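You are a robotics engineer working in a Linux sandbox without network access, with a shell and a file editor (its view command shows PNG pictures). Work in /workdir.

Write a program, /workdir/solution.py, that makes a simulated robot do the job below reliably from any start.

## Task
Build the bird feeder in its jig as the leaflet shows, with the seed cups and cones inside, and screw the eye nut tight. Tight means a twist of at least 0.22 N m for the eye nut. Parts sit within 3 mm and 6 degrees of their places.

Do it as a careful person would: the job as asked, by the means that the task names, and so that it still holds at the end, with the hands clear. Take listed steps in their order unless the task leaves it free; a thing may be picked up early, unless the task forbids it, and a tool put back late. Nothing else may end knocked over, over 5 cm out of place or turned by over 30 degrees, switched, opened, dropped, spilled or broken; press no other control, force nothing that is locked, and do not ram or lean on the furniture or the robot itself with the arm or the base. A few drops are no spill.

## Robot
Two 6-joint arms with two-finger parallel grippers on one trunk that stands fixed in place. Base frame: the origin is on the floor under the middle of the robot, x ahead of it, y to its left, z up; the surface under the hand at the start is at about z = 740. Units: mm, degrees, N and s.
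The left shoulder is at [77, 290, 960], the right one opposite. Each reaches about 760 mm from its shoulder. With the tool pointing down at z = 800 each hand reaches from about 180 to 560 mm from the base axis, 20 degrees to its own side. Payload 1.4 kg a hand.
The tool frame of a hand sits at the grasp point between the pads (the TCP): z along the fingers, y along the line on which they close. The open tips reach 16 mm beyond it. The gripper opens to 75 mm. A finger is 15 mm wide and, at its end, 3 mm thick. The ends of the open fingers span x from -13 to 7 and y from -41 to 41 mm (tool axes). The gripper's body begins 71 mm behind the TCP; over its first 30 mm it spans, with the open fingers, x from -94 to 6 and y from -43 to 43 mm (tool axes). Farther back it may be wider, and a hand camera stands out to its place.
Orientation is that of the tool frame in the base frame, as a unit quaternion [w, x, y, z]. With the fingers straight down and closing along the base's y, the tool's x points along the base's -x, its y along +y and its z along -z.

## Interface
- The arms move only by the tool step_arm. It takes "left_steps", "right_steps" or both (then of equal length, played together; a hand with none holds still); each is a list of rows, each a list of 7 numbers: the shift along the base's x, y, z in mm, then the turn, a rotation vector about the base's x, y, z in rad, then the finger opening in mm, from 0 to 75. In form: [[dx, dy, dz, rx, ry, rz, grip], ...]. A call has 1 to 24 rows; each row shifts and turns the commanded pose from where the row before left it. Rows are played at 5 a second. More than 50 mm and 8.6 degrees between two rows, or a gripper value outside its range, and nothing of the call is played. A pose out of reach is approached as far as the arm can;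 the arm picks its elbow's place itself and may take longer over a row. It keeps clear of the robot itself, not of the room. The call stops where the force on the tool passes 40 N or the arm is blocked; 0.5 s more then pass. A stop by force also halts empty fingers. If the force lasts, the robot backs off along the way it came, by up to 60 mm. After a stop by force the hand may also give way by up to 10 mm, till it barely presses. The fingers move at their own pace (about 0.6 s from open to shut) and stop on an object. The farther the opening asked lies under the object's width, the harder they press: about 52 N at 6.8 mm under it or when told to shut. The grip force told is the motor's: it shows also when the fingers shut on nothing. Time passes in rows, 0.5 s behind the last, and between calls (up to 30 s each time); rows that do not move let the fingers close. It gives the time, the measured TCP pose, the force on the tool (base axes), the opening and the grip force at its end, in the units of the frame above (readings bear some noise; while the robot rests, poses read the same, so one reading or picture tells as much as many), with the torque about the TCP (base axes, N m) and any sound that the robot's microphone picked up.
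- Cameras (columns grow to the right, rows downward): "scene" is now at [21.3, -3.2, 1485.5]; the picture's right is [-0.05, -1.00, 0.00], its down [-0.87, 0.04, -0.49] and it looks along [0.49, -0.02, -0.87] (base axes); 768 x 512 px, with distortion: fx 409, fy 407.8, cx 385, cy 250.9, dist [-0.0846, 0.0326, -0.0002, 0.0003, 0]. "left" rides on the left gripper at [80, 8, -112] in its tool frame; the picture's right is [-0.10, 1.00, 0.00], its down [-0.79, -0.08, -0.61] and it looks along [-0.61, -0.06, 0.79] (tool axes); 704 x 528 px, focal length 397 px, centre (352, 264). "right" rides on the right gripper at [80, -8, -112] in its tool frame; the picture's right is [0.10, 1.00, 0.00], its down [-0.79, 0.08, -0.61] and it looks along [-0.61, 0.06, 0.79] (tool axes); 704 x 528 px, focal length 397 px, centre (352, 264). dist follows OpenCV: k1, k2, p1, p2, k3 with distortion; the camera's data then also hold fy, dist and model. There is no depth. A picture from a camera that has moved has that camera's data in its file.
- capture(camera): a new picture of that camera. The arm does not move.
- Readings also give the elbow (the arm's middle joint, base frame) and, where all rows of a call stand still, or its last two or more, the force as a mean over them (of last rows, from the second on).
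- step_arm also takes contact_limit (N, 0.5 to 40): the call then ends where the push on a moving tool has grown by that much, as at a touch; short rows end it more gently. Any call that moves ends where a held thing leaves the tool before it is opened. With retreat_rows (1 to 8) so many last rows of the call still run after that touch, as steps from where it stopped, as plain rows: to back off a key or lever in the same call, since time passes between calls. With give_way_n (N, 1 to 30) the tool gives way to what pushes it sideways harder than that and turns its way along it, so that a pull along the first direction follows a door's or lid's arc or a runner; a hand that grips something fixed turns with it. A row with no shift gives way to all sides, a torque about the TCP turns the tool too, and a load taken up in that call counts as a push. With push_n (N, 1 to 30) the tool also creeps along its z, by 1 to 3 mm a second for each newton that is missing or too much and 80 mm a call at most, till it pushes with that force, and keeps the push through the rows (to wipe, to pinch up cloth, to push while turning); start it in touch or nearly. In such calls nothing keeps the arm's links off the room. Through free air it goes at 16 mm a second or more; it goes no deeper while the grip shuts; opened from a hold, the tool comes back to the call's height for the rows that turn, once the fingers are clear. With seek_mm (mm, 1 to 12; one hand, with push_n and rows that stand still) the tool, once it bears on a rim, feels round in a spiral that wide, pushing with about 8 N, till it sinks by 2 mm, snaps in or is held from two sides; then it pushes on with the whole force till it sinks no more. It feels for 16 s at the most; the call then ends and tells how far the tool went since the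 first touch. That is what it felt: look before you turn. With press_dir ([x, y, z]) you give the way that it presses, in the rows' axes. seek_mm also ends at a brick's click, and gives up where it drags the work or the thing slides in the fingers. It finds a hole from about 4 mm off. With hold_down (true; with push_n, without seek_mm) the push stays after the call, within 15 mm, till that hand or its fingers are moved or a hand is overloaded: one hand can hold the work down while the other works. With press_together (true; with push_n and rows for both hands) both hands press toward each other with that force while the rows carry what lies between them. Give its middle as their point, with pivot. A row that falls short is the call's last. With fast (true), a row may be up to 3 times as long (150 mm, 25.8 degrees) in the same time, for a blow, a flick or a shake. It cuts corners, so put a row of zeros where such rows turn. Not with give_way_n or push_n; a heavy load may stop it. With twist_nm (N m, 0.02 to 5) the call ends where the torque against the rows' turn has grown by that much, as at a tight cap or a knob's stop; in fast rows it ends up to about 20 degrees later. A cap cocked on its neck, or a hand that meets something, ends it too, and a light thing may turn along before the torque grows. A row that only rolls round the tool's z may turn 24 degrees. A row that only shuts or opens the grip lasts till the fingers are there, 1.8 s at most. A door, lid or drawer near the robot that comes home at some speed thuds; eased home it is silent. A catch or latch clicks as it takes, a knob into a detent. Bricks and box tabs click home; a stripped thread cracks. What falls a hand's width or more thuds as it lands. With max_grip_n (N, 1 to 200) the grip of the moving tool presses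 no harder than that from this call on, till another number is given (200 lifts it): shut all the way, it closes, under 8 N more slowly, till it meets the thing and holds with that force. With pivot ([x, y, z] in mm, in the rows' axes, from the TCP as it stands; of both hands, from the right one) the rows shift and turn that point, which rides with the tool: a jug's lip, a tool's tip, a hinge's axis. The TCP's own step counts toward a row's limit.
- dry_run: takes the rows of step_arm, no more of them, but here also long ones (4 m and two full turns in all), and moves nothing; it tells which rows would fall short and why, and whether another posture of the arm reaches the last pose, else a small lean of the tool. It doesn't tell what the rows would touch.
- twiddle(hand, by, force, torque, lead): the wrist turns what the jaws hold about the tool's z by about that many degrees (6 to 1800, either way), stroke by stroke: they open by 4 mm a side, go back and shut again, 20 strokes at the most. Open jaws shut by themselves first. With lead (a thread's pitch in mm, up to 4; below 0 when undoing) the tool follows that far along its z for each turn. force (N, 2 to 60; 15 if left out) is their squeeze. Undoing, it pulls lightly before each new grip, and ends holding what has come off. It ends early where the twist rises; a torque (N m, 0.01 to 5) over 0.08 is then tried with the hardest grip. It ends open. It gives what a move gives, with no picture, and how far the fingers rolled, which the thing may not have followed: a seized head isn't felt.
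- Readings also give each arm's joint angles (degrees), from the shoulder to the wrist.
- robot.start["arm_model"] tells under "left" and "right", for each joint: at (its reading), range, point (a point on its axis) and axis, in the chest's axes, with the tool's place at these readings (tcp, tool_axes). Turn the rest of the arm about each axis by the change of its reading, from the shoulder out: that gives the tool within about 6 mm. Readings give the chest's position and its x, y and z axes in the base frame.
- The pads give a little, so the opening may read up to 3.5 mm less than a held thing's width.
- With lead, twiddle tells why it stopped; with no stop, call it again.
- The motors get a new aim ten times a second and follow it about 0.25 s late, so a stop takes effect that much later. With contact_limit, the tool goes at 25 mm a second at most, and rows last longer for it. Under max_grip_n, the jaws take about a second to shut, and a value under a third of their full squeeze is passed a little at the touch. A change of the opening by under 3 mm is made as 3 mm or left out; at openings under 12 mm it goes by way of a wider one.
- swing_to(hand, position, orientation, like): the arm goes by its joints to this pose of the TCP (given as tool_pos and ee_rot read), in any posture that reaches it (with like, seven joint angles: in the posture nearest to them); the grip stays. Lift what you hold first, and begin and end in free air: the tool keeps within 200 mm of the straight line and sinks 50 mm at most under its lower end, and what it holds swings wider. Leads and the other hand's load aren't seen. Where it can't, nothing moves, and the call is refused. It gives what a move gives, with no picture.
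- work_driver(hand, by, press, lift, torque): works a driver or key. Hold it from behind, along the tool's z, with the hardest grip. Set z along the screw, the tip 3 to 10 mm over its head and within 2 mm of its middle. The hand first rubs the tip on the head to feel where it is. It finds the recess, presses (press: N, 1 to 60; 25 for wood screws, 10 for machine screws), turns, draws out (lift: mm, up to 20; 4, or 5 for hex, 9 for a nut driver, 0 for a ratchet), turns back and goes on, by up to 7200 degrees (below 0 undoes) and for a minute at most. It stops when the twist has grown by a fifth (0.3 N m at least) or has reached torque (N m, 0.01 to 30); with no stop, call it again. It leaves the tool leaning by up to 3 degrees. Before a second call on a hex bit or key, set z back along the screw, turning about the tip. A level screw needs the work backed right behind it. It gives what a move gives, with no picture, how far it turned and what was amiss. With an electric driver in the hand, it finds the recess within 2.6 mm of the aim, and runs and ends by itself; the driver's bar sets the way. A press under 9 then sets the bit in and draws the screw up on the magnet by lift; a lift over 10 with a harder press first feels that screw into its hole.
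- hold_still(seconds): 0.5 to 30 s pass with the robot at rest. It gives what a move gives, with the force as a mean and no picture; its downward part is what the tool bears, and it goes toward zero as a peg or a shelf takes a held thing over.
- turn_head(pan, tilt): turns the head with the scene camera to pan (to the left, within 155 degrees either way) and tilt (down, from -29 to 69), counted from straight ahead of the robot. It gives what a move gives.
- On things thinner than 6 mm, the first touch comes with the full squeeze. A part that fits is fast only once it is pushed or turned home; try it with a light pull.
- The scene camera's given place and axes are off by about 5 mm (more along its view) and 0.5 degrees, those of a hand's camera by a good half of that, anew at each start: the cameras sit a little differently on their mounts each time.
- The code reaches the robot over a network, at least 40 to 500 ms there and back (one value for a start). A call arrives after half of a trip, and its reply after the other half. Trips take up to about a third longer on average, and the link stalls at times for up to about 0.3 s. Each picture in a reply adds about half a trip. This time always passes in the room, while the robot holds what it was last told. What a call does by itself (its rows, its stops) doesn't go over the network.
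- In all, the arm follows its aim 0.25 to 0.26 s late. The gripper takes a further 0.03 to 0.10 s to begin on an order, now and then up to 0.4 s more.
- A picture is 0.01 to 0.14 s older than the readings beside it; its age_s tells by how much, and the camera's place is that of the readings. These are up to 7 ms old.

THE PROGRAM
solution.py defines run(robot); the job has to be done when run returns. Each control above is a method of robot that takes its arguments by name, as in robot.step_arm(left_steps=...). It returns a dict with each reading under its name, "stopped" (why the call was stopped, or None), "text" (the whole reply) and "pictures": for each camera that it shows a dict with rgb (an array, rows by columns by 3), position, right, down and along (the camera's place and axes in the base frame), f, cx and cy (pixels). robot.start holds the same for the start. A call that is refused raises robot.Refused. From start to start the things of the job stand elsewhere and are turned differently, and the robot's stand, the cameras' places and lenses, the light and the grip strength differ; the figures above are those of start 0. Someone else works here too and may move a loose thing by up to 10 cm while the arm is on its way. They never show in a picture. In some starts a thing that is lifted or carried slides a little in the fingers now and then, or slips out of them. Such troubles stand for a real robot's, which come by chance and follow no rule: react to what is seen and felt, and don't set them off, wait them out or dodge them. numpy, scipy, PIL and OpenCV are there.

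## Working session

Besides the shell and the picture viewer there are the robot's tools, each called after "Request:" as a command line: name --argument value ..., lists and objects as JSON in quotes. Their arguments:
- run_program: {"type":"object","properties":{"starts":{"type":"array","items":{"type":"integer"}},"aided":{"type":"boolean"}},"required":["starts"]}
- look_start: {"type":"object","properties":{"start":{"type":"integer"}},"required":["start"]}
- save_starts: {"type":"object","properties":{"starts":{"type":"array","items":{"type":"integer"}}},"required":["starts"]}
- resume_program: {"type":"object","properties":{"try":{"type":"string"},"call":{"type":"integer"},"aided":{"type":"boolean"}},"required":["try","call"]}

Start 0 reads:
time_s: 0.0
left_tool_pos: [308.9, 128.8, 980.1]
left_ee_rot: [0.003, 0.004, 1.0, -0.004]
left_wrist_force: [-0.2, 0.0, 0.7]
left_moment: [0.0, 0.01, 0.01]
left_grip_width: 75.0
left_grasp_force: 0.1
left_joint angles: [30.2, 14.2, 0.0, 88.5, 76.8, 89.7, 29.7]
left_elbow: [133.0, 257.1, 1215.9]
right_tool_pos: [293.3, -159.7, 1031.1]
right_ee_rot: [0.003, -0.005, 1.0, 0.005]
right_wrist_force: [-0.4, 0.2, -0.5]
right_moment: [0.02, 0.0, 0.02]
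right_grip_width: 75.0
right_grasp_force: 0.1
right_joint angles: [26.7, 9.2, 0.0, 83.0, 87.4, 89.6, 26.1]
right_elbow: [115.0, -272.0, 1221.2]
chest position: [-0.0, -0.0, 960.1]
chest axes: [[1.0, 0.0, 0.0], [0.0, 1.0, 0.0], [0.0, 0.0, 1.0]]
head pan, tilt: [-2.7, 60.8]
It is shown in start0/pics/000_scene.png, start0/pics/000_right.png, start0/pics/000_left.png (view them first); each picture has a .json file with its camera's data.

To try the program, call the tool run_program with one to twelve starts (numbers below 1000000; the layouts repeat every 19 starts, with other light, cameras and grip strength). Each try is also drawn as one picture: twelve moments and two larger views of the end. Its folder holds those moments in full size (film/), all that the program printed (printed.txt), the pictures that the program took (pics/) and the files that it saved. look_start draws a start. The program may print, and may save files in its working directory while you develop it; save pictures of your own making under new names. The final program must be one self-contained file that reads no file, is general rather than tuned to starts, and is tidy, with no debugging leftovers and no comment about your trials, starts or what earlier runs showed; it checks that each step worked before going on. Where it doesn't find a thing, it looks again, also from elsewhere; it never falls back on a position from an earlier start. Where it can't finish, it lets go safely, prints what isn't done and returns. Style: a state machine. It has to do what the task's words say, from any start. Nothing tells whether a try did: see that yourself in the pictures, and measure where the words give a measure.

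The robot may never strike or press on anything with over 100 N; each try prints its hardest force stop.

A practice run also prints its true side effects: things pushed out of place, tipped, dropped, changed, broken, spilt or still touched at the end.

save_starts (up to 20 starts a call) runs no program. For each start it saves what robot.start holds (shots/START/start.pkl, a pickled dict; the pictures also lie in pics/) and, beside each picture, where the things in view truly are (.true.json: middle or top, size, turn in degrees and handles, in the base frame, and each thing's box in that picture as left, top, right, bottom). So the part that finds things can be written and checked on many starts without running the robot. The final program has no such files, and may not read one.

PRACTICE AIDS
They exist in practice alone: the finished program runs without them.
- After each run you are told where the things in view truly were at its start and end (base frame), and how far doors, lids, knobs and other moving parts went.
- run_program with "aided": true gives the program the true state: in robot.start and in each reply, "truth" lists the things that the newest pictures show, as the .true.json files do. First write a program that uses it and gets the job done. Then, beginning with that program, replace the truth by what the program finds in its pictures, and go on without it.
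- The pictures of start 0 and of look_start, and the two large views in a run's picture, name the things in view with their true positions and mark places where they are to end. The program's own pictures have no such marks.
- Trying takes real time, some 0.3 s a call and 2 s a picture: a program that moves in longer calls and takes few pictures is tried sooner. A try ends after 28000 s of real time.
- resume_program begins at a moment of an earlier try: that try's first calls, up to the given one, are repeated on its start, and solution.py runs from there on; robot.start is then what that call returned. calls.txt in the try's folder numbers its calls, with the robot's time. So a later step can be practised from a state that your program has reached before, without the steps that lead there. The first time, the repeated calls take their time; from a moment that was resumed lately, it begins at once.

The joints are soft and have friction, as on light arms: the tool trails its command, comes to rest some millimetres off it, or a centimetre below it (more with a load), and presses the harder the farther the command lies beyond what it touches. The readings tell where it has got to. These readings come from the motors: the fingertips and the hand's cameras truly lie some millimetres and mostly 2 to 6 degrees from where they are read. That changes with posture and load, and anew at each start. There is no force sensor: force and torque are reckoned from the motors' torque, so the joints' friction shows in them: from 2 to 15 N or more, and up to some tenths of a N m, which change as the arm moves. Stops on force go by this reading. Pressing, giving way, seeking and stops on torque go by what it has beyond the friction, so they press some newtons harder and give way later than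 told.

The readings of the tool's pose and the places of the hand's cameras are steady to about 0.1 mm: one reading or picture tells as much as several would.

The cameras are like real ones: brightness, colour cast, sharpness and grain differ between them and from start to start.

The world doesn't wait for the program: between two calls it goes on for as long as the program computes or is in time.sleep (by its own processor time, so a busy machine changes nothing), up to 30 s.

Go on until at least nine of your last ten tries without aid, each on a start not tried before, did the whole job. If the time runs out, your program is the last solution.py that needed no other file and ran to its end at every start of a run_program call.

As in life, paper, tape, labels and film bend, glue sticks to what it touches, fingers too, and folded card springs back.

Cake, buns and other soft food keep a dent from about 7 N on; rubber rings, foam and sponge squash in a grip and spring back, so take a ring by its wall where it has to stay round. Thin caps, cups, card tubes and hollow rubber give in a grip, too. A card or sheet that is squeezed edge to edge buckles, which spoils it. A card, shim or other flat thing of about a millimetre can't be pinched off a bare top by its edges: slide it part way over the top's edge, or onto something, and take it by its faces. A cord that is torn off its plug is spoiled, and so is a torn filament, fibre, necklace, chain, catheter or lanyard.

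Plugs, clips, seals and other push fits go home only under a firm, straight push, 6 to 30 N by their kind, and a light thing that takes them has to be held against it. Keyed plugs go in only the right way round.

```bash
cd /workdir; ls -laR . | head -50; cat start0/pics/*.json; nproc; free -g; python3 -c "import cv2, numpy, scipy; print(cv2.__version__, numpy.__version__, scipy.__version__)"
```

```text
.:
total 16
drwxr-xr-x  4 agent agent 4096 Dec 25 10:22 .
drwxr-xr-x 22 root  root  4096 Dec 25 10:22 ..
drwxr-xr-x  2 agent agent 4096 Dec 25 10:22 pics
drwxr-xr-x  3 agent agent 4096 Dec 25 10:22 start0

./pics:
total 8
drwxr-xr-x 2 agent agent 4096 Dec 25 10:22 .
drwxr-xr-x 4 agent agent 4096 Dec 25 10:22 ..

./start0:
total 12
drwxr-xr-x 3 agent agent 4096 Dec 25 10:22 .
drwxr-xr-x 4 agent agent 4096 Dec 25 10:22 ..
drwxr-xr-x 2 agent agent 4096 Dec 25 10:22 pics

./start0/pics:
total 1436
drwxr-xr-x 2 agent agent   4096 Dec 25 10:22 .
drwxr-xr-x 3 agent agent   4096 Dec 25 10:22 ..
-rw-r--r-- 1 agent agent    197 Jan  1  1970 000_left.json
-rw-r--r-- 1 agent agent 496222 Jan  1  1970 000_left.png
-rw-r--r-- 1 agent agent    195 Jan  1  1970 000_right.json
-rw-r--r-- 1 agent agent 444811 Jan  1  1970 000_right.png
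-rw-r--r-- 1 agent agent    274 Jan  1  1970 000_scene.json
-rw-r--r-- 1 agent agent 502629 Jan  1  1970 000_scene.png
{"position": [228.1, 138.1, 1090.9], "right": [0.1066, 0.9942, -0.0082], "down": [0.7834, -0.0789, 0.6165], "along": [0.6123, -0.0721, -0.7873], "f": 396.8, "cx": 352.0, "cy": 264.0, "age_s": 0.04}{"position": [213.6, -169.7, 1142.3], "right": [-0.1087, 0.994, 0.0096], "down": [0.7834, 0.0796, 0.6165], "along": [0.612, 0.0746, -0.7873], "f": 396.8, "cx": 352.0, "cy": 264.0, "age_s": 0.017}{"position": [21.3, -3.2, 1485.5], "right": [-0.0474, -0.9989, 0.0], "down": [-0.8723, 0.0414, -0.4872], "along": [0.4866, -0.0231, -0.8733], "f": 409.0, "cx": 385.0, "cy": 250.9, "fy": 407.8, "dist": [-0.0846, 0.0326, -0.0002, 0.0003, 0], "model": "radial", "age_s": 0.037}2
               total        used        free      shared  buff/cache   available
Mem:               3           0           3           0           0           3
Swap:              0           0           0
4.12.0 2.3.5 1.16.1
```

View /workdir/start0/pics/000_scene.png

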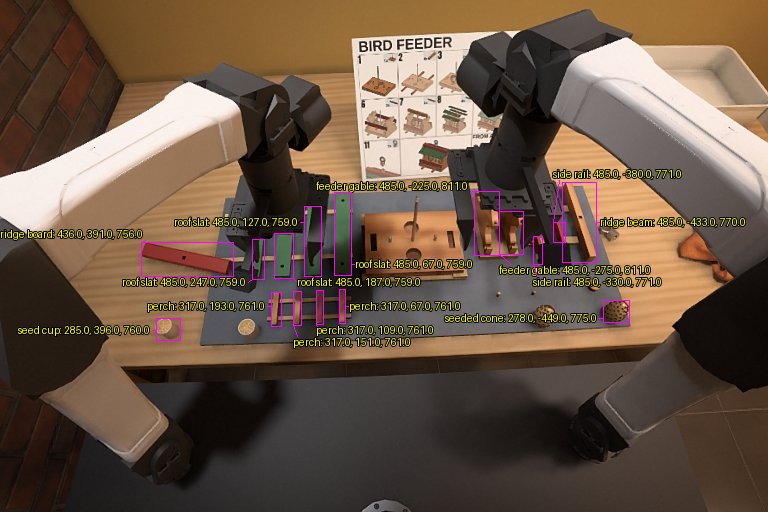

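View /workdir/start0/pics/000_right.png

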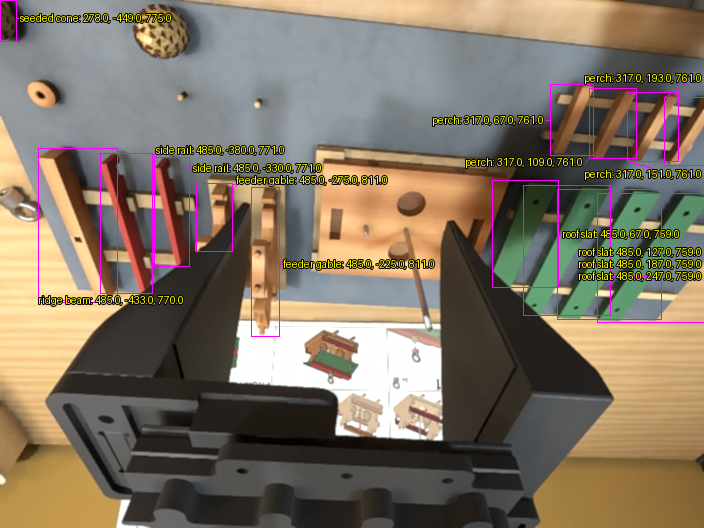

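View /workdir/start0/pics/000_left.png

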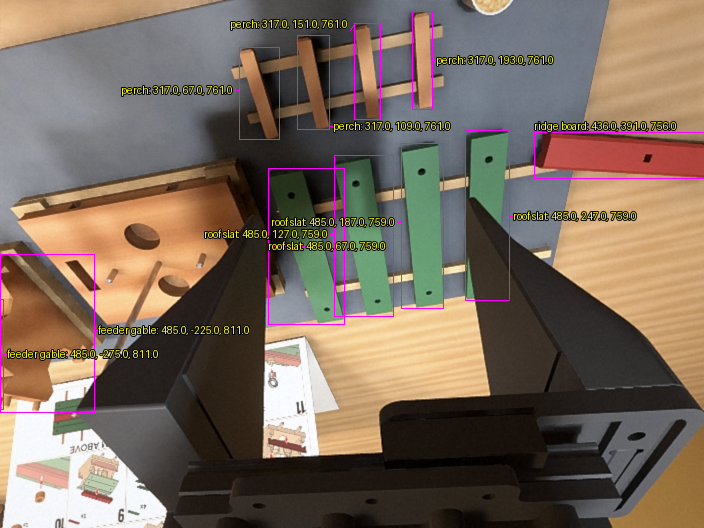

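Request:
save_starts --starts '[0,1,2,3,4,5,6,7,8,9,10,11,12,13,14,15,16,17,18]'

```text
shots/0: start.pkl, pics/000_scene.true.json, pics/000_right.true.json, pics/000_left.true.json
shots/1: start.pkl, pics/000_scene.true.json, pics/000_right.true.json, pics/000_left.true.json
shots/2: start.pkl, pics/000_scene.true.json, pics/000_right.true.json, pics/000_left.true.json
shots/3: start.pkl, pics/000_scene.true.json, pics/000_right.true.json, pics/000_left.true.json
shots/4: start.pkl, pics/000_scene.true.json, pics/000_right.true.json, pics/000_left.true.json
shots/5: start.pkl, pics/000_scene.true.json, pics/000_right.true.json, pics/000_left.true.json
shots/6: start.pkl, pics/000_scene.true.json, pics/000_right.true.json, pics/000_left.true.json
shots/7: start.pkl, pics/000_scene.true.json, pics/000_right.true.json, pics/000_left.true.json
shots/8: start.pkl, pics/000_scene.true.json, pics/000_right.true.json, pics/000_left.true.json
shots/9: start.pkl, pics/000_scene.true.json, pics/000_right.true.json, pics/000_left.true.json
shots/10: start.pkl, pics/000_scene.true.json, pics/000_right.true.json, pics/000_left.true.json
shots/11: start.pkl, pics/000_scene.true.json, pics/000_right.true.json, pics/000_left.true.json
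shots/12: start.pkl, pics/000_scene.true.json, pics/000_right.true.json, pics/000_left.true.json
shots/13: start.pkl, pics/000_scene.true.json, pics/000_right.true.json, pics/000_left.true.json
shots/14: start.pkl, pics/000_scene.true.json, pics/000_right.true.json, pics/000_left.true.json
shots/15: start.pkl, pics/000_scene.true.json, pics/000_right.true.json, pics/000_left.true.json
shots/16: start.pkl, pics/000_scene.true.json, pics/000_right.true.json, pics/000_left.true.json
shots/17: start.pkl, pics/000_scene.true.json, pics/000_right.true.json, pics/000_left.true.json
shots/18: start.pkl, pics/000_scene.true.json, pics/000_right.true.json, pics/000_left.true.json
```

Request:
look_start --start 1

```text
time_s: 0.0
left_tool_pos: [290.8, 168.9, 1025.8]
left_ee_rot: [0.005, 0.004, 1.0, 0.002]
left_wrist_force: [-0.5, 0.4, -0.1]
left_moment: [-0.01, -0.02, -0.01]
left_grip_width: 75.2
left_grasp_force: 0.0
left_joint angles: [25.8, 7.5, 0.0, 86.0, 86.1, 90.5, 25.3]
left_elbow: [109.0, 276.0, 1222.0]
right_tool_pos: [274.1, -438.6, 1008.1]
right_ee_rot: [-0.003, 0.004, 1.0, -0.004]
right_wrist_force: [0.4, -0.3, 0.6]
right_moment: [0.0, 0.03, -0.02]
right_grip_width: 75.2
right_grasp_force: 0.0
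right_joint angles: [-28.0, 4.9, 0.0, 93.1, 82.1, 90.5, -27.5]
right_elbow: [98.0, -320.0, 1223.0]
chest position: [-0.1, 0.0, 960.0]
chest axes: [[1.0, 0.0, 0.0], [0.0, 1.0, 0.0], [0.0, 0.0, 1.0]]
head pan, tilt: [4.0, 55.4]
pictures: runs/002_start1/pics/000_scene.png, runs/002_start1/pics/000_right.png, runs/002_start1/pics/000_left.png
```

```bash
cd /workdir; cat shots/0/pics/000_scene.true.json; echo; python3 -c "
import pickle
d=pickle.load(open('shots/0/start.pkl','rb'))
for k,v in d.items():
    if k=='pictures':
        for c,p in v.items(): print(c,{a:(b.shape if a=='rgb' else b) for a,b in p.items()})
    else: print(k,repr(v))
"; ls shots/0/pics
```

```text
{"time_s": 0.0, "things": [{"name": "feeder gable", "centre": [485.0, -225.0, 811.0], "size": [144.0, 12.0, 125.0], "yaw": 0.0, "tilt": 0, "foot_top_z": [748.0, 873.0], "box": [474, 191, 499, 255]}, {"name": "feeder gable", "centre": [485.0, -275.0, 811.0], "size": [144.0, 12.0, 125.0], "yaw": 0.0, "tilt": 0, "foot_top_z": [748.0, 873.0], "box": [499, 211, 523, 254]}, {"name": "side rail", "centre": [485.0, -330.0, 771.0], "size": [188.0, 6.0, 26.0], "yaw": 0.0, "tilt": 0, "foot_top_z": [758.0, 784.0], "box": [533, 236, 542, 264]}, {"name": "side rail", "centre": [485.0, -380.0, 771.0], "size": [188.0, 6.0, 26.0], "yaw": 0.0, "tilt": 0, "foot_top_z": [758.0, 784.0], "box": [553, 222, 565, 242]}, {"name": "ridge beam", "centre": [485.0, -433.0, 770.0], "size": [188.0, 14.0, 24.0], "yaw": 0.0, "tilt": 0, "foot_top_z": [758.0, 782.0], "box": [562, 182, 596, 262]}, {"name": "roof slat", "centre": [485.0, 67.0, 759.0], "size": [200.0, 32.0, 7.0], "yaw": 0.0, "tilt": 0, "foot_top_z": [756.0, 763.0], "box": [334, 192, 351, 275]}, {"name": "roof slat", "centre": [485.0, 127.0, 759.0], "size": [200.0, 32.0, 7.0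], "yaw": 0.0, "tilt": 0, "foot_top_z": [756.0, 763.0], "box": [304, 206, 321, 276]}, {"name": "roof slat", "centre": [485.0, 187.0, 759.0], "size": [200.0, 32.0, 7.0], "yaw": 0.0, "tilt": 0, "foot_top_z": [756.0, 763.0], "box": [274, 233, 293, 278]}, {"name": "roof slat", "centre": [485.0, 247.0, 759.0], "size": [200.0, 32.0, 7.0], "yaw": 0.0, "tilt": 0, "foot_top_z": [756.0, 763.0], "box": [252, 239, 264, 279]}, {"name": "ridge board", "centre": [436.0, 391.0, 756.0], "size": [200.0, 30.0, 15.0], "yaw": 74.0, "tilt": 15, "foot_top_z": [740.0, 772.0], "box": [141, 242, 233, 276]}, {"name": "perch", "centre": [317.0, 67.0, 761.0], "size": [10.0, 66.0, 10.0], "yaw": -90.0, "tilt": 0, "foot_top_z": [756.0, 766.0], "box": [339, 289, 345, 323]}, {"name": "perch", "centre": [317.0, 109.0, 761.0], "size": [10.0, 66.0, 10.0], "yaw": -90.0, "tilt": 0, "foot_top_z": [756.0, 766.0], "box": [316, 290, 323, 324]}, {"name": "perch", "centre": [317.0, 151.0, 761.0], "size": [10.0, 66.0, 10.0], "yaw": -90.0, "tilt": 0, "foot_top_z": [756.0, 766.0], "box": [293, 291, 301, 325]}, {"name": "perch", "centre": [317.0, 193.0, 761.0], "size": [10.0, 66.0, 10.0], "yaw": -90.0, "tilt": 0, "foot_top_z": [756.0, 766.0], "box": [271, 292, 281, 326]}, {"name": "seed cup", "centre": [285.0, 396.0, 760.0], "size": [30.0, 30.0, 40.0], "yaw": -136.0, "tilt": 0, "foot_top_z": [740.0, 779.0], "box": [156, 318, 180, 340]}, {"name": "seeded cone", "centre": [278.0, -449.0, 775.0], "size": [36.0, 36.0, 54.0], "yaw": -178.0, "tilt": 0, "foot_top_z": [748.0, 802.0], "box": [603, 300, 629, 322]}]}
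stopped None
text 'time_s: 0.0\nleft_tool_pos: [308.9, 128.8, 980.1]\nleft_ee_rot: [0.003, 0.004, 1.0, -0.004]\nleft_wrist_force: [-0.2, 0.0, 0.7]\nleft_moment: [0.0, 0.01, 0.01]\nleft_grip_width: 75.0\nleft_grasp_force: 0.1\nleft_joint angles: [30.2, 14.2, 0.0, 88.5, 76.8, 89.7, 29.7]\nleft_elbow: [133.0, 257.1, 1215.9]\nright_tool_pos: [293.3, -159.7, 1031.1]\nright_ee_rot: [0.003, -0.005, 1.0, 0.005]\nright_wrist_force: [-0.4, 0.2, -0.5]\nright_moment: [0.02, 0.0, 0.02]\nright_grip_width: 75.0\nright_grasp_force: 0.1\nright_joint angles: [26.7, 9.2, 0.0, 83.0, 87.4, 89.6, 26.1]\nright_elbow: [115.0, -272.0, 1221.2]\nchest position: [-0.0, -0.0, 960.1]\nchest axes: [[1.0, 0.0, 0.0], [0.0, 1.0, 0.0], [0.0, 0.0, 1.0]]\nhead pan, tilt: [-2.7, 60.8]'
time_s 0.0
left_tool_pos [308.9, 128.8, 980.1]
left_ee_rot [0.003, 0.004, 1.0, -0.004]
left_wrist_force [-0.2, 0.0, 0.7]
left_moment [0.0, 0.01, 0.01]
left_grip_width 75.0
left_grasp_force 0.1
left_joint angles [30.2, 14.2, 0.0, 88.5, 76.8, 89.7, 29.7]
left_elbow [133.0, 257.1, 1215.9]
right_tool_pos [293.3, -159.7, 1031.1]
right_ee_rot [0.003, -0.005, 1.0, 0.005]
right_wrist_force [-0.4, 0.2, -0.5]
right_moment [0.02, 0.0, 0.02]
right_grip_width 75.0
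right_grasp_force 0.1
right_joint angles [26.7, 9.2, 0.0, 83.0, 87.4, 89.6, 26.1]
right_elbow [115.0, -272.0, 1221.2]
chest position [-0.0, -0.0, 960.1]
chest axes [[1.0, 0.0, 0.0], [0.0, 1.0, 0.0], [0.0, 0.0, 1.0]]
head pan, tilt [-2.7, 60.8]
scene {'position': array([  21.3,   -3.2, 1485.5]), 'right': array([-0.0474, -0.9989,  0.    ]), 'down': array([-0.8723,  0.0414, -0.4872]), 'along': array([ 0.4866, -0.0231, -0.8733]), 'f': 409.0, 'cx': 385.0, 'cy': 250.9, 'fy': 407.8, 'dist': array([-0.0846,  0.0326, -0.0002,  0.0003,  0.    ]), 'model': 'radial', 'age_s': 0.037, 'rgb': (512, 768, 3)}
right {'position': array([ 213.6, -169.7, 1142.3]), 'right': array([-0.1087,  0.994 ,  0.0096]), 'down': array([0.7834, 0.0796, 0.6165]), 'along': array([ 0.612 ,  0.0746, -0.7873]), 'f': 396.8, 'cx': 352.0, 'cy': 264.0, 'age_s': 0.017, 'rgb': (528, 704, 3)}
left {'position': array([ 228.1,  138.1, 1090.9]), 'right': array([ 0.1066,  0.9942, -0.0082]), 'down': array([ 0.7834, -0.0789,  0.6165]), 'along': array([ 0.6123, -0.0721, -0.7873]), 'f': 396.8, 'cx': 352.0, 'cy': 264.0, 'age_s': 0.04, 'rgb': (528, 704, 3)}
arm_model {'left': {'at': [30.23, 14.24, 0.0, 88.47, 76.8, 89.73, 29.69], 'range': [[-148.0, 173.0], [-88.0, 118.0], [0.0, 0.0], [2.0, 175.0], [-88.0, 88.0], [2.0, 178.0], [-118.0, 118.0]], 'point': [[60.0, 300.0, -40.9], [77.3, 289.9, 0.0], [77.3, 289.9, 0.0], [133.4, 257.2, 255.9], [351.3, 130.2, 260.5], [386.0, 110.1, 186.8], [352.0, 129.6, 151.2]], 'axis': [[0.0, 0.0, -1.0], [0.5035, 0.864, 0.0], [0.0, 0.0, 0.0], [0.5035, 0.864, 0.0], [0.5035, 0.864, 0.0], [0.864, -0.5035, 0.0085], [-0.005, 0.0083, 1.0]], 'slides': [False, False, False, False, False, False, False], 'tcp': [308.7, 129.0, 20.0], 'tool_axes': [[-0.9999, 0.0093, -0.005], [0.0094, 0.9999, -0.0083], [0.005, -0.0083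, -1.0]]}, 'right': {'at': [26.7, 9.15, 0.0, 82.97, 87.37, 89.57, 26.06], 'range': [[-148.0, 173.0], [-88.0, 118.0], [0.0, 0.0], [2.0, 175.0], [-88.0, 88.0], [2.0, 178.0], [-118.0, 118.0]], 'point': [[60.0, -300.0, -40.9], [77.9, -291.0, 0.0], [77.9, -291.0, 0.0], [115.4, -272.1, 260.6], [336.1, -161.1, 311.5], [372.0, -143.1, 237.9], [336.8, -160.5, 202.2]], 'axis': [[0.0, 0.0, 1.0], [-0.4493, 0.8934, 0.0], [0.0, 0.0, 0.0], [-0.4493, 0.8934, 0.0], [-0.4493, 0.8934, 0.0], [-0.8933, -0.4493, -0.0087], [0.0044, 0.0107, -0.9999]], 'slides': [False, False, False, False, False, False, False], 'tcp': [293.4, -159.6, 71.0], 'tool_axes': [[-0.9999, -0.0111, -0.0045], [-0.0112, 0.9999, 0.0106], [0.0044, 0.0107, -0.9999]]}}
000_left.json
000_left.png
000_left.true.json
000_right.json
000_right.png
000_right.true.json
000_scene.json
000_scene.png
000_scene.true.json
```

View /workdir/runs/002_start1/pics/000_scene.png

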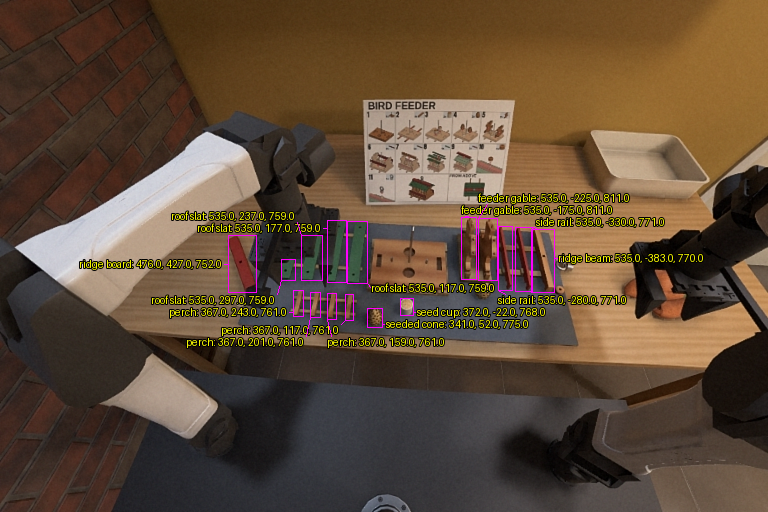

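```bash
cd /workdir; python3 -c "
import json
for s in range(19):
    seen={}
    for c in ['scene','left','right']:
        for t in json.load(open(f'shots/{s}/pics/000_{c}.true.json'))['things']:
            seen[(t['name'],tuple(t['centre']))]=t
    print('---',s)
    last=None
    for k,t in sorted(seen.items()):
        if t['name'] in('roof slat','perch','side rail','feeder gable') and last==t['name']: continue
        last=t['name']
        print('  ',t['name'],t['centre'],t['size'],t['yaw'],t['tilt'],t['foot_top_z'], {a:b for a,b in t.items() if a not in ('name','centre','size','yaw','tilt','foot_top_z','box')} or '')
"
python3 -c "
import cv2,numpy as np
for k in range(0,19,6):
    ims=[cv2.imread(f'/workdir/shots/{s}/pics/000_scene.png') for s in range(k,min(k+6,19))]
    while len(ims)<6: ims.append(ims[0]*0)
    cv2.imwrite(f'/workdir/pics/all{k}.png',np.vstack([np.hstack(ims[i:i+2]) for i in (0,2,4)]))
"
```

```text
--- 0
   feeder gable [485.0, -275.0, 811.0] [144.0, 12.0, 125.0] 0.0 0 [748.0, 873.0] 
   perch [317.0, 67.0, 761.0] [10.0, 66.0, 10.0] -90.0 0 [756.0, 766.0] 
   ridge beam [485.0, -433.0, 770.0] [188.0, 14.0, 24.0] 0.0 0 [758.0, 782.0] 
   ridge board [436.0, 391.0, 756.0] [200.0, 30.0, 15.0] 74.0 15 [740.0, 772.0] 
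   roof slat [485.0, 67.0, 759.0] [200.0, 32.0, 7.0] 0.0 0 [756.0, 763.0] 
   seed cup [285.0, 396.0, 760.0] [30.0, 30.0, 40.0] -136.0 0 [740.0, 779.0] 
   seeded cone [278.0, -449.0, 775.0] [36.0, 36.0, 54.0] -178.0 0 [748.0, 802.0] 
   side rail [485.0, -380.0, 771.0] [188.0, 6.0, 26.0] 0.0 0 [758.0, 784.0] 
--- 1
   feeder gable [535.0, -225.0, 811.0] [144.0, 12.0, 125.0] 0.0 0 [748.0, 873.0] 
   perch [367.0, 117.0, 761.0] [10.0, 66.0, 10.0] -90.0 0 [756.0, 766.0] 
   ridge beam [535.0, -383.0, 770.0] [188.0, 14.0, 24.0] 0.0 0 [758.0, 782.0] 
   ridge board [476.0, 427.0, 752.0] [200.0, 30.0, 15.0] -146.0 4 [740.0, 765.0] 
   roof slat [535.0, 117.0, 759.0] [200.0, 32.0, 7.0] 0.0 0 [756.0, 763.0] 
   seed cup [372.0, -22.0, 768.0] [30.0, 30.0, 40.0] -47.0 0 [748.0, 787.0] 
   seeded cone [341.0, 52.0, 775.0] [36.0, 36.0, 54.0] 55.0 0 [748.0, 802.0] 
   side rail [535.0, -330.0, 771.0] [188.0, 6.0, 26.0] 0.0 0 [758.0, 784.0] 
--- 2
   feeder gable [485.0, -275.0, 811.0] [144.0, 12.0, 125.0] 0.0 0 [748.0, 873.0] 
   perch [318.0, 67.0, 761.0] [10.0, 66.0, 10.0] -90.0 0 [756.0, 766.0] 
   ridge beam [485.0, -433.0, 770.0] [188.0, 14.0, 24.0] 0.0 0 [758.0, 782.0] 
   ridge board [484.0, 363.0, 757.0] [200.0, 30.0, 15.0] 133.0 6 [740.0, 774.0] 
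   roof slat [485.0, 67.0, 759.0] [200.0, 32.0, 7.0] 0.0 0 [756.0, 763.0] 
   seed cup [356.0, 376.0, 755.0] [30.0, 30.0, 40.0] 179.0 90 [738.0, 772.0] 
   seeded cone [263.0, 8.0, 775.0] [36.0, 36.0, 54.0] -99.0 0 [748.0, 802.0] 
   side rail [485.0, -380.0, 771.0] [188.0, 6.0, 26.0] 0.0 0 [758.0, 784.0] 
--- 3
   feeder gable [485.0, -225.0, 811.0] [144.0, 12.0, 125.0] 0.0 0 [748.0, 873.0] 
   perch [317.0, 117.0, 761.0] [10.0, 66.0, 10.0] -90.0 0 [756.0, 766.0] 
   ridge beam [465.0, -425.0, 760.0] [188.0, 14.0, 24.0] 162.0 0 [748.0, 772.0] 
   ridge board [518.0, 428.0, 753.0] [200.0, 30.0, 15.0] 89.0 3 [740.0, 766.0] 
   roof slat [485.0, 117.0, 759.0] [200.0, 32.0, 7.0] 0.0 0 [756.0, 763.0] 
   seed cup [444.0, 458.0, 760.0] [30.0, 30.0, 40.0] 61.0 0 [740.0, 779.0] 
   seeded cone [354.0, -159.0, 775.0] [36.0, 36.0, 54.0] 61.0 0 [748.0, 802.0] 
   side rail [485.0, -330.0, 771.0] [188.0, 6.0, 26.0] 0.0 0 [758.0, 784.0] 
--- 4
   feeder gable [535.0, -325.0, 811.0] [144.0, 12.0, 125.0] 0.0 0 [748.0, 873.0] 
   perch [367.0, 17.0, 761.0] [10.0, 66.0, 10.0] -90.0 0 [756.0, 766.0] 
   ridge beam [535.0, -483.0, 770.0] [188.0, 14.0, 24.0] 0.0 0 [758.0, 782.0] 
   ridge board [595.0, 278.0, 758.0] [200.0, 30.0, 15.0] 12.0 18 [740.0, 777.0] 
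   roof slat [535.0, 17.0, 759.0] [200.0, 32.0, 7.0] 0.0 0 [756.0, 763.0] 
   seed cup [321.0, 359.0, 760.0] [30.0, 30.0, 40.0] -157.0 0 [740.0, 779.0] 
   seeded cone [320.0, -228.0, 775.0] [36.0, 36.0, 54.0] -35.0 0 [748.0, 802.0] 
   side rail [535.0, -430.0, 771.0] [188.0, 6.0, 26.0] 0.0 0 [758.0, 784.0] 
--- 5
   feeder gable [435.0, -125.0, 811.0] [144.0, 12.0, 125.0] 0.0 0 [748.0, 873.0] 
   perch [267.0, 217.0, 761.0] [10.0, 66.0, 10.0] -90.0 0 [756.0, 766.0] 
   ridge beam [435.0, -283.0, 770.0] [188.0, 14.0, 24.0] 0.0 0 [758.0, 782.0] 
   ridge board [515.0, 514.0, 748.0] [200.0, 30.0, 15.0] 177.0 0 [740.0, 755.0] 
   roof slat [435.0, 217.0, 759.0] [200.0, 32.0, 7.0] 0.0 0 [756.0, 763.0] 
   seed cup [321.0, 560.0, 760.0] [30.0, 30.0, 40.0] -58.0 0 [740.0, 779.0] 
   seeded cone [238.0, 126.0, 775.0] [36.0, 36.0, 54.0] 168.0 0 [748.0, 802.0] 
   side rail [435.0, -230.0, 771.0] [188.0, 6.0, 26.0] 0.0 0 [758.0, 784.0] 
--- 6
   feeder gable [485.0, -125.0, 811.0] [144.0, 12.0, 125.0] 0.0 0 [748.0, 873.0] 
   perch [317.0, 301.0, 761.0] [10.0, 66.0, 10.0] -90.0 0 [756.0, 766.0] 
   ridge beam [485.0, -283.0, 770.0] [188.0, 14.0, 24.0] 0.0 0 [758.0, 782.0] 
   ridge board [455.0, 530.0, 756.0] [200.0, 30.0, 15.0] 62.0 14 [740.0, 772.0] 
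   roof slat [485.0, 217.0, 759.0] [200.0, 32.0, 7.0] 0.0 0 [756.0, 763.0] 
   seed cup [589.0, 531.0, 760.0] [30.0, 30.0, 40.0] 165.0 0 [740.0, 779.0] 
   seeded cone [339.0, -115.0, 775.0] [36.0, 36.0, 54.0] -117.0 0 [748.0, 802.0] 
   side rail [485.0, -230.0, 771.0] [188.0, 6.0, 26.0] 0.0 0 [758.0, 784.0] 
--- 7
   feeder gable [435.0, -225.0, 811.0] [144.0, 12.0, 125.0] 0.0 0 [748.0, 873.0] 
   perch [267.0, 117.0, 761.0] [10.0, 66.0, 10.0] -90.0 0 [756.0, 766.0] 
   ridge beam [415.0, -430.0, 760.0] [188.0, 14.0, 24.0] -28.0 0 [748.0, 772.0] 
   ridge board [332.0, 449.0, 748.0] [200.0, 30.0, 15.0] -178.0 0 [740.0, 755.0] 
   roof slat [435.0, 117.0, 759.0] [200.0, 32.0, 7.0] 0.0 0 [756.0, 763.0] 
   seed cup [189.0, 348.0, 760.0] [30.0, 30.0, 40.0] 17.0 0 [740.0, 779.0] 
   seeded cone [207.0, -416.0, 775.0] [36.0, 36.0, 54.0] 2.0 0 [748.0, 802.0] 
   side rail [435.0, -330.0, 771.0] [188.0, 6.0, 26.0] 0.0 0 [758.0, 784.0] 
--- 8
   feeder gable [535.0, -325.0, 811.0] [144.0, 12.0, 125.0] 0.0 0 [748.0, 873.0] 
   perch [367.0, 17.0, 761.0] [10.0, 66.0, 10.0] -90.0 0 [756.0, 766.0] 
   ridge beam [575.0, -511.0, 760.0] [188.0, 14.0, 24.0] -162.0 0 [748.0, 772.0] 
   ridge board [438.0, 269.0, 761.0] [200.0, 30.0, 15.0] 169.0 3 [748.0, 774.0] 
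   roof slat [535.0, 17.0, 759.0] [200.0, 32.0, 7.0] 0.0 0 [756.0, 763.0] 
   seed cup [483.0, 370.0, 760.0] [30.0, 30.0, 40.0] 28.0 0 [740.0, 779.0] 
   seeded cone [378.0, -47.0, 775.0] [36.0, 36.0, 54.0] 173.0 0 [748.0, 802.0] 
   side rail [535.0, -430.0, 771.0] [188.0, 6.0, 26.0] 0.0 0 [758.0, 784.0] 
--- 9
   feeder gable [485.0, -225.0, 811.0] [144.0, 12.0, 125.0] 0.0 0 [748.0, 873.0] 
   perch [317.0, 117.0, 761.0] [10.0, 66.0, 10.0] -90.0 0 [756.0, 766.0] 
   ridge beam [457.0, -431.0, 755.0] [188.0, 14.0, 24.0] -114.0 90 [748.0, 762.0] 
   ridge board [469.0, 421.0, 756.0] [200.0, 30.0, 15.0] -144.0 18 [740.0, 772.0] 
   roof slat [485.0, 117.0, 759.0] [200.0, 32.0, 7.0] 0.0 0 [756.0, 763.0] 
   seed cup [313.0, 76.0, 768.0] [30.0, 30.0, 40.0] -147.0 0 [748.0, 787.0] 
   seeded cone [343.0, -492.0, 767.0] [36.0, 36.0, 54.0] -10.0 0 [740.0, 794.0] 
   side rail [485.0, -330.0, 771.0] [188.0, 6.0, 26.0] 0.0 0 [758.0, 784.0] 
--- 10
   feeder gable [435.0, -175.0, 811.0] [144.0, 12.0, 125.0] 0.0 0 [748.0, 873.0] 
   perch [267.0, 167.0, 761.0] [10.0, 66.0, 10.0] -90.0 0 [756.0, 766.0] 
   ridge beam [435.0, -333.0, 770.0] [188.0, 14.0, 24.0] 0.0 0 [758.0, 782.0] 
   ridge board [435.0, 407.0, 764.0] [200.0, 30.0, 15.0] 0.0 0 [756.0, 771.0] 
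   roof slat [435.0, 167.0, 759.0] [200.0, 32.0, 7.0] 0.0 0 [756.0, 763.0] 
   seed cup [366.0, 522.0, 760.0] [30.0, 30.0, 40.0] -141.0 0 [740.0, 779.0] 
   seeded cone [262.0, -195.0, 775.0] [36.0, 36.0, 54.0] 139.0 0 [748.0, 802.0] 
   side rail [435.0, -280.0, 771.0] [188.0, 6.0, 26.0] 0.0 0 [758.0, 784.0] 
--- 11
   feeder gable [485.0, -225.0, 811.0] [144.0, 12.0, 125.0] 0.0 0 [748.0, 873.0] 
   perch [317.0, 117.0, 761.0] [10.0, 66.0, 10.0] -90.0 0 [756.0, 766.0] 
   ridge beam [485.0, -383.0, 770.0] [188.0, 14.0, 24.0] 0.0 0 [758.0, 782.0] 
   ridge board [339.0, 420.0, 751.0] [200.0, 30.0, 15.0] 22.0 15 [740.0, 763.0] 
   roof slat [485.0, 117.0, 759.0] [200.0, 32.0, 7.0] 0.0 0 [756.0, 763.0] 
   seed cup [491.0, 455.0, 760.0] [30.0, 30.0, 40.0] 120.0 0 [740.0, 779.0] 
   seeded cone [374.0, -239.0, 775.0] [36.0, 36.0, 54.0] 58.0 0 [748.0, 802.0] 
   side rail [485.0, -330.0, 771.0] [188.0, 6.0, 26.0] 0.0 0 [758.0, 784.0] 
--- 12
   feeder gable [485.0, -325.0, 811.0] [144.0, 12.0, 125.0] 0.0 0 [748.0, 873.0] 
   perch [318.0, 17.0, 761.0] [10.0, 66.0, 10.0] -90.0 0 [756.0, 766.0] 
   ridge beam [485.0, -483.0, 770.0] [188.0, 14.0, 24.0] 0.0 0 [758.0, 782.0] 
   ridge board [405.0, 333.0, 753.0] [200.0, 30.0, 15.0] -118.0 3 [740.0, 766.0] 
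   roof slat [485.0, 17.0, 759.0] [200.0, 32.0, 7.0] 0.0 0 [756.0, 763.0] 
   seed cup [304.0, 346.0, 760.0] [30.0, 30.0, 40.0] -27.0 0 [740.0, 779.0] 
   seeded cone [232.0, -83.0, 767.0] [36.0, 36.0, 54.0] -71.0 0 [740.0, 794.0] 
   side rail [485.0, -430.0, 771.0] [188.0, 6.0, 26.0] 0.0 0 [758.0, 784.0] 
--- 13
   feeder gable [535.0, -175.0, 811.0] [144.0, 12.0, 125.0] 0.0 0 [748.0, 873.0] 
   perch [367.0, 167.0, 761.0] [10.0, 66.0, 10.0] -90.0 0 [756.0, 766.0] 
   ridge beam [554.0, -356.0, 766.0] [188.0, 14.0, 24.0] 155.0 5 [746.0, 785.0] 
   ridge board [535.0, 407.0, 764.0] [200.0, 30.0, 15.0] 0.0 0 [756.0, 771.0] 
   roof slat [535.0, 167.0, 759.0] [200.0, 32.0, 7.0] 0.0 0 [756.0, 763.0] 
   seed cup [365.0, 501.0, 760.0] [30.0, 30.0, 40.0] -35.0 0 [740.0, 779.0] 
   seeded cone [348.0, -108.0, 775.0] [36.0, 36.0, 54.0] 118.0 0 [748.0, 802.0] 
   side rail [535.0, -280.0, 771.0] [188.0, 6.0, 26.0] 0.0 0 [758.0, 784.0] 
--- 14
   feeder gable [535.0, -325.0, 811.0] [144.0, 12.0, 125.0] 0.0 0 [748.0, 873.0] 
   perch [368.0, 17.0, 761.0] [10.0, 66.0, 10.0] -90.0 0 [756.0, 766.0] 
   ridge beam [574.0, -534.0, 760.0] [188.0, 14.0, 24.0] 43.0 0 [748.0, 772.0] 
   ridge board [307.0, 243.0, 751.0] [200.0, 30.0, 15.0] 90.0 15 [740.0, 763.0] 
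   roof slat [535.0, 17.0, 759.0] [200.0, 32.0, 7.0] 0.0 0 [756.0, 763.0] 
   seed cup [424.0, 335.0, 760.0] [30.0, 30.0, 40.0] -57.0 0 [740.0, 779.0] 
   seeded cone [354.0, -111.0, 775.0] [36.0, 36.0, 54.0] 39.0 0 [748.0, 802.0] 
   side rail [535.0, -430.0, 771.0] [188.0, 6.0, 26.0] 0.0 0 [758.0, 784.0] 
--- 15
   feeder gable [535.0, -275.0, 811.0] [144.0, 12.0, 125.0] 0.0 0 [748.0, 873.0] 
   perch [367.0, 67.0, 761.0] [10.0, 66.0, 10.0] -90.0 0 [756.0, 766.0] 
   ridge beam [535.0, -433.0, 770.0] [188.0, 14.0, 24.0] 0.0 0 [758.0, 782.0] 
   ridge board [535.0, 307.0, 764.0] [200.0, 30.0, 15.0] 0.0 0 [756.0, 771.0] 
   roof slat [535.0, 67.0, 759.0] [200.0, 32.0, 7.0] 0.0 0 [756.0, 763.0] 
   seed cup [369.0, 364.0, 755.0] [30.0, 30.0, 40.0] 1.0 90 [735.0, 775.0] 
   seeded cone [605.0, 7.0, 775.0] [36.0, 36.0, 54.0] 7.0 0 [748.0, 802.0] 
   side rail [535.0, -380.0, 771.0] [188.0, 6.0, 26.0] 0.0 0 [758.0, 784.0] 
--- 16
   feeder gable [485.0, -225.0, 811.0] [144.0, 12.0, 125.0] 0.0 0 [748.0, 873.0] 
   perch [317.0, 117.0, 761.0] [10.0, 66.0, 10.0] -90.0 0 [756.0, 766.0] 
   ridge beam [485.0, -383.0, 770.0] [188.0, 14.0, 24.0] 0.0 0 [758.0, 782.0] 
   ridge board [485.0, 357.0, 764.0] [200.0, 30.0, 15.0] 0.0 0 [756.0, 771.0] 
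   roof slat [485.0, 117.0, 759.0] [200.0, 32.0, 7.0] 0.0 0 [756.0, 763.0] 
   seed cup [434.0, 432.0, 760.0] [30.0, 30.0, 40.0] 160.0 0 [740.0, 779.0] 
   seeded cone [331.0, -160.0, 775.0] [36.0, 36.0, 54.0] -150.0 0 [748.0, 802.0] 
   side rail [485.0, -330.0, 771.0] [188.0, 6.0, 26.0] 0.0 0 [758.0, 784.0] 
--- 17
   feeder gable [435.0, -175.0, 811.0] [144.0, 12.0, 125.0] 0.0 0 [748.0, 873.0] 
   perch [267.0, 167.0, 761.0] [10.0, 66.0, 10.0] -90.0 0 [756.0, 766.0] 
   ridge beam [435.0, -333.0, 770.0] [188.0, 14.0, 24.0] 0.0 0 [758.0, 782.0] 
   ridge board [496.0, 475.0, 752.0] [200.0, 30.0, 15.0] -149.0 5 [740.0, 765.0] 
   roof slat [435.0, 167.0, 759.0] [200.0, 32.0, 7.0] 0.0 0 [756.0, 763.0] 
   seed cup [319.0, 508.0, 760.0] [30.0, 30.0, 40.0] -148.0 0 [740.0, 779.0] 
   seeded cone [258.0, -26.0, 775.0] [36.0, 36.0, 54.0] -174.0 0 [748.0, 802.0] 
   side rail [435.0, -280.0, 771.0] [188.0, 6.0, 26.0] 0.0 0 [758.0, 784.0] 
--- 18
   feeder gable [485.0, -125.0, 811.0] [144.0, 12.0, 125.0] 0.0 0 [748.0, 873.0] 
   perch [318.0, 217.0, 761.0] [10.0, 66.0, 10.0] -90.0 0 [756.0, 766.0] 
   ridge beam [485.0, -283.0, 770.0] [188.0, 14.0, 24.0] 0.0 0 [758.0, 782.0] 
   ridge board [478.0, 527.0, 751.0] [200.0, 30.0, 15.0] -25.0 15 [740.0, 763.0] 
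   roof slat [485.0, 217.0, 759.0] [200.0, 32.0, 7.0] 0.0 0 [756.0, 763.0] 
   seed cup [277.0, 554.0, 760.0] [30.0, 30.0, 40.0] 15.0 0 [740.0, 779.0] 
   seeded cone [297.0, 9.0, 775.0] [36.0, 36.0, 54.0] 146.0 0 [748.0, 802.0] 
   side rail [485.0, -230.0, 771.0] [188.0, 6.0, 26.0] 0.0 0 [758.0, 784.0] 
```

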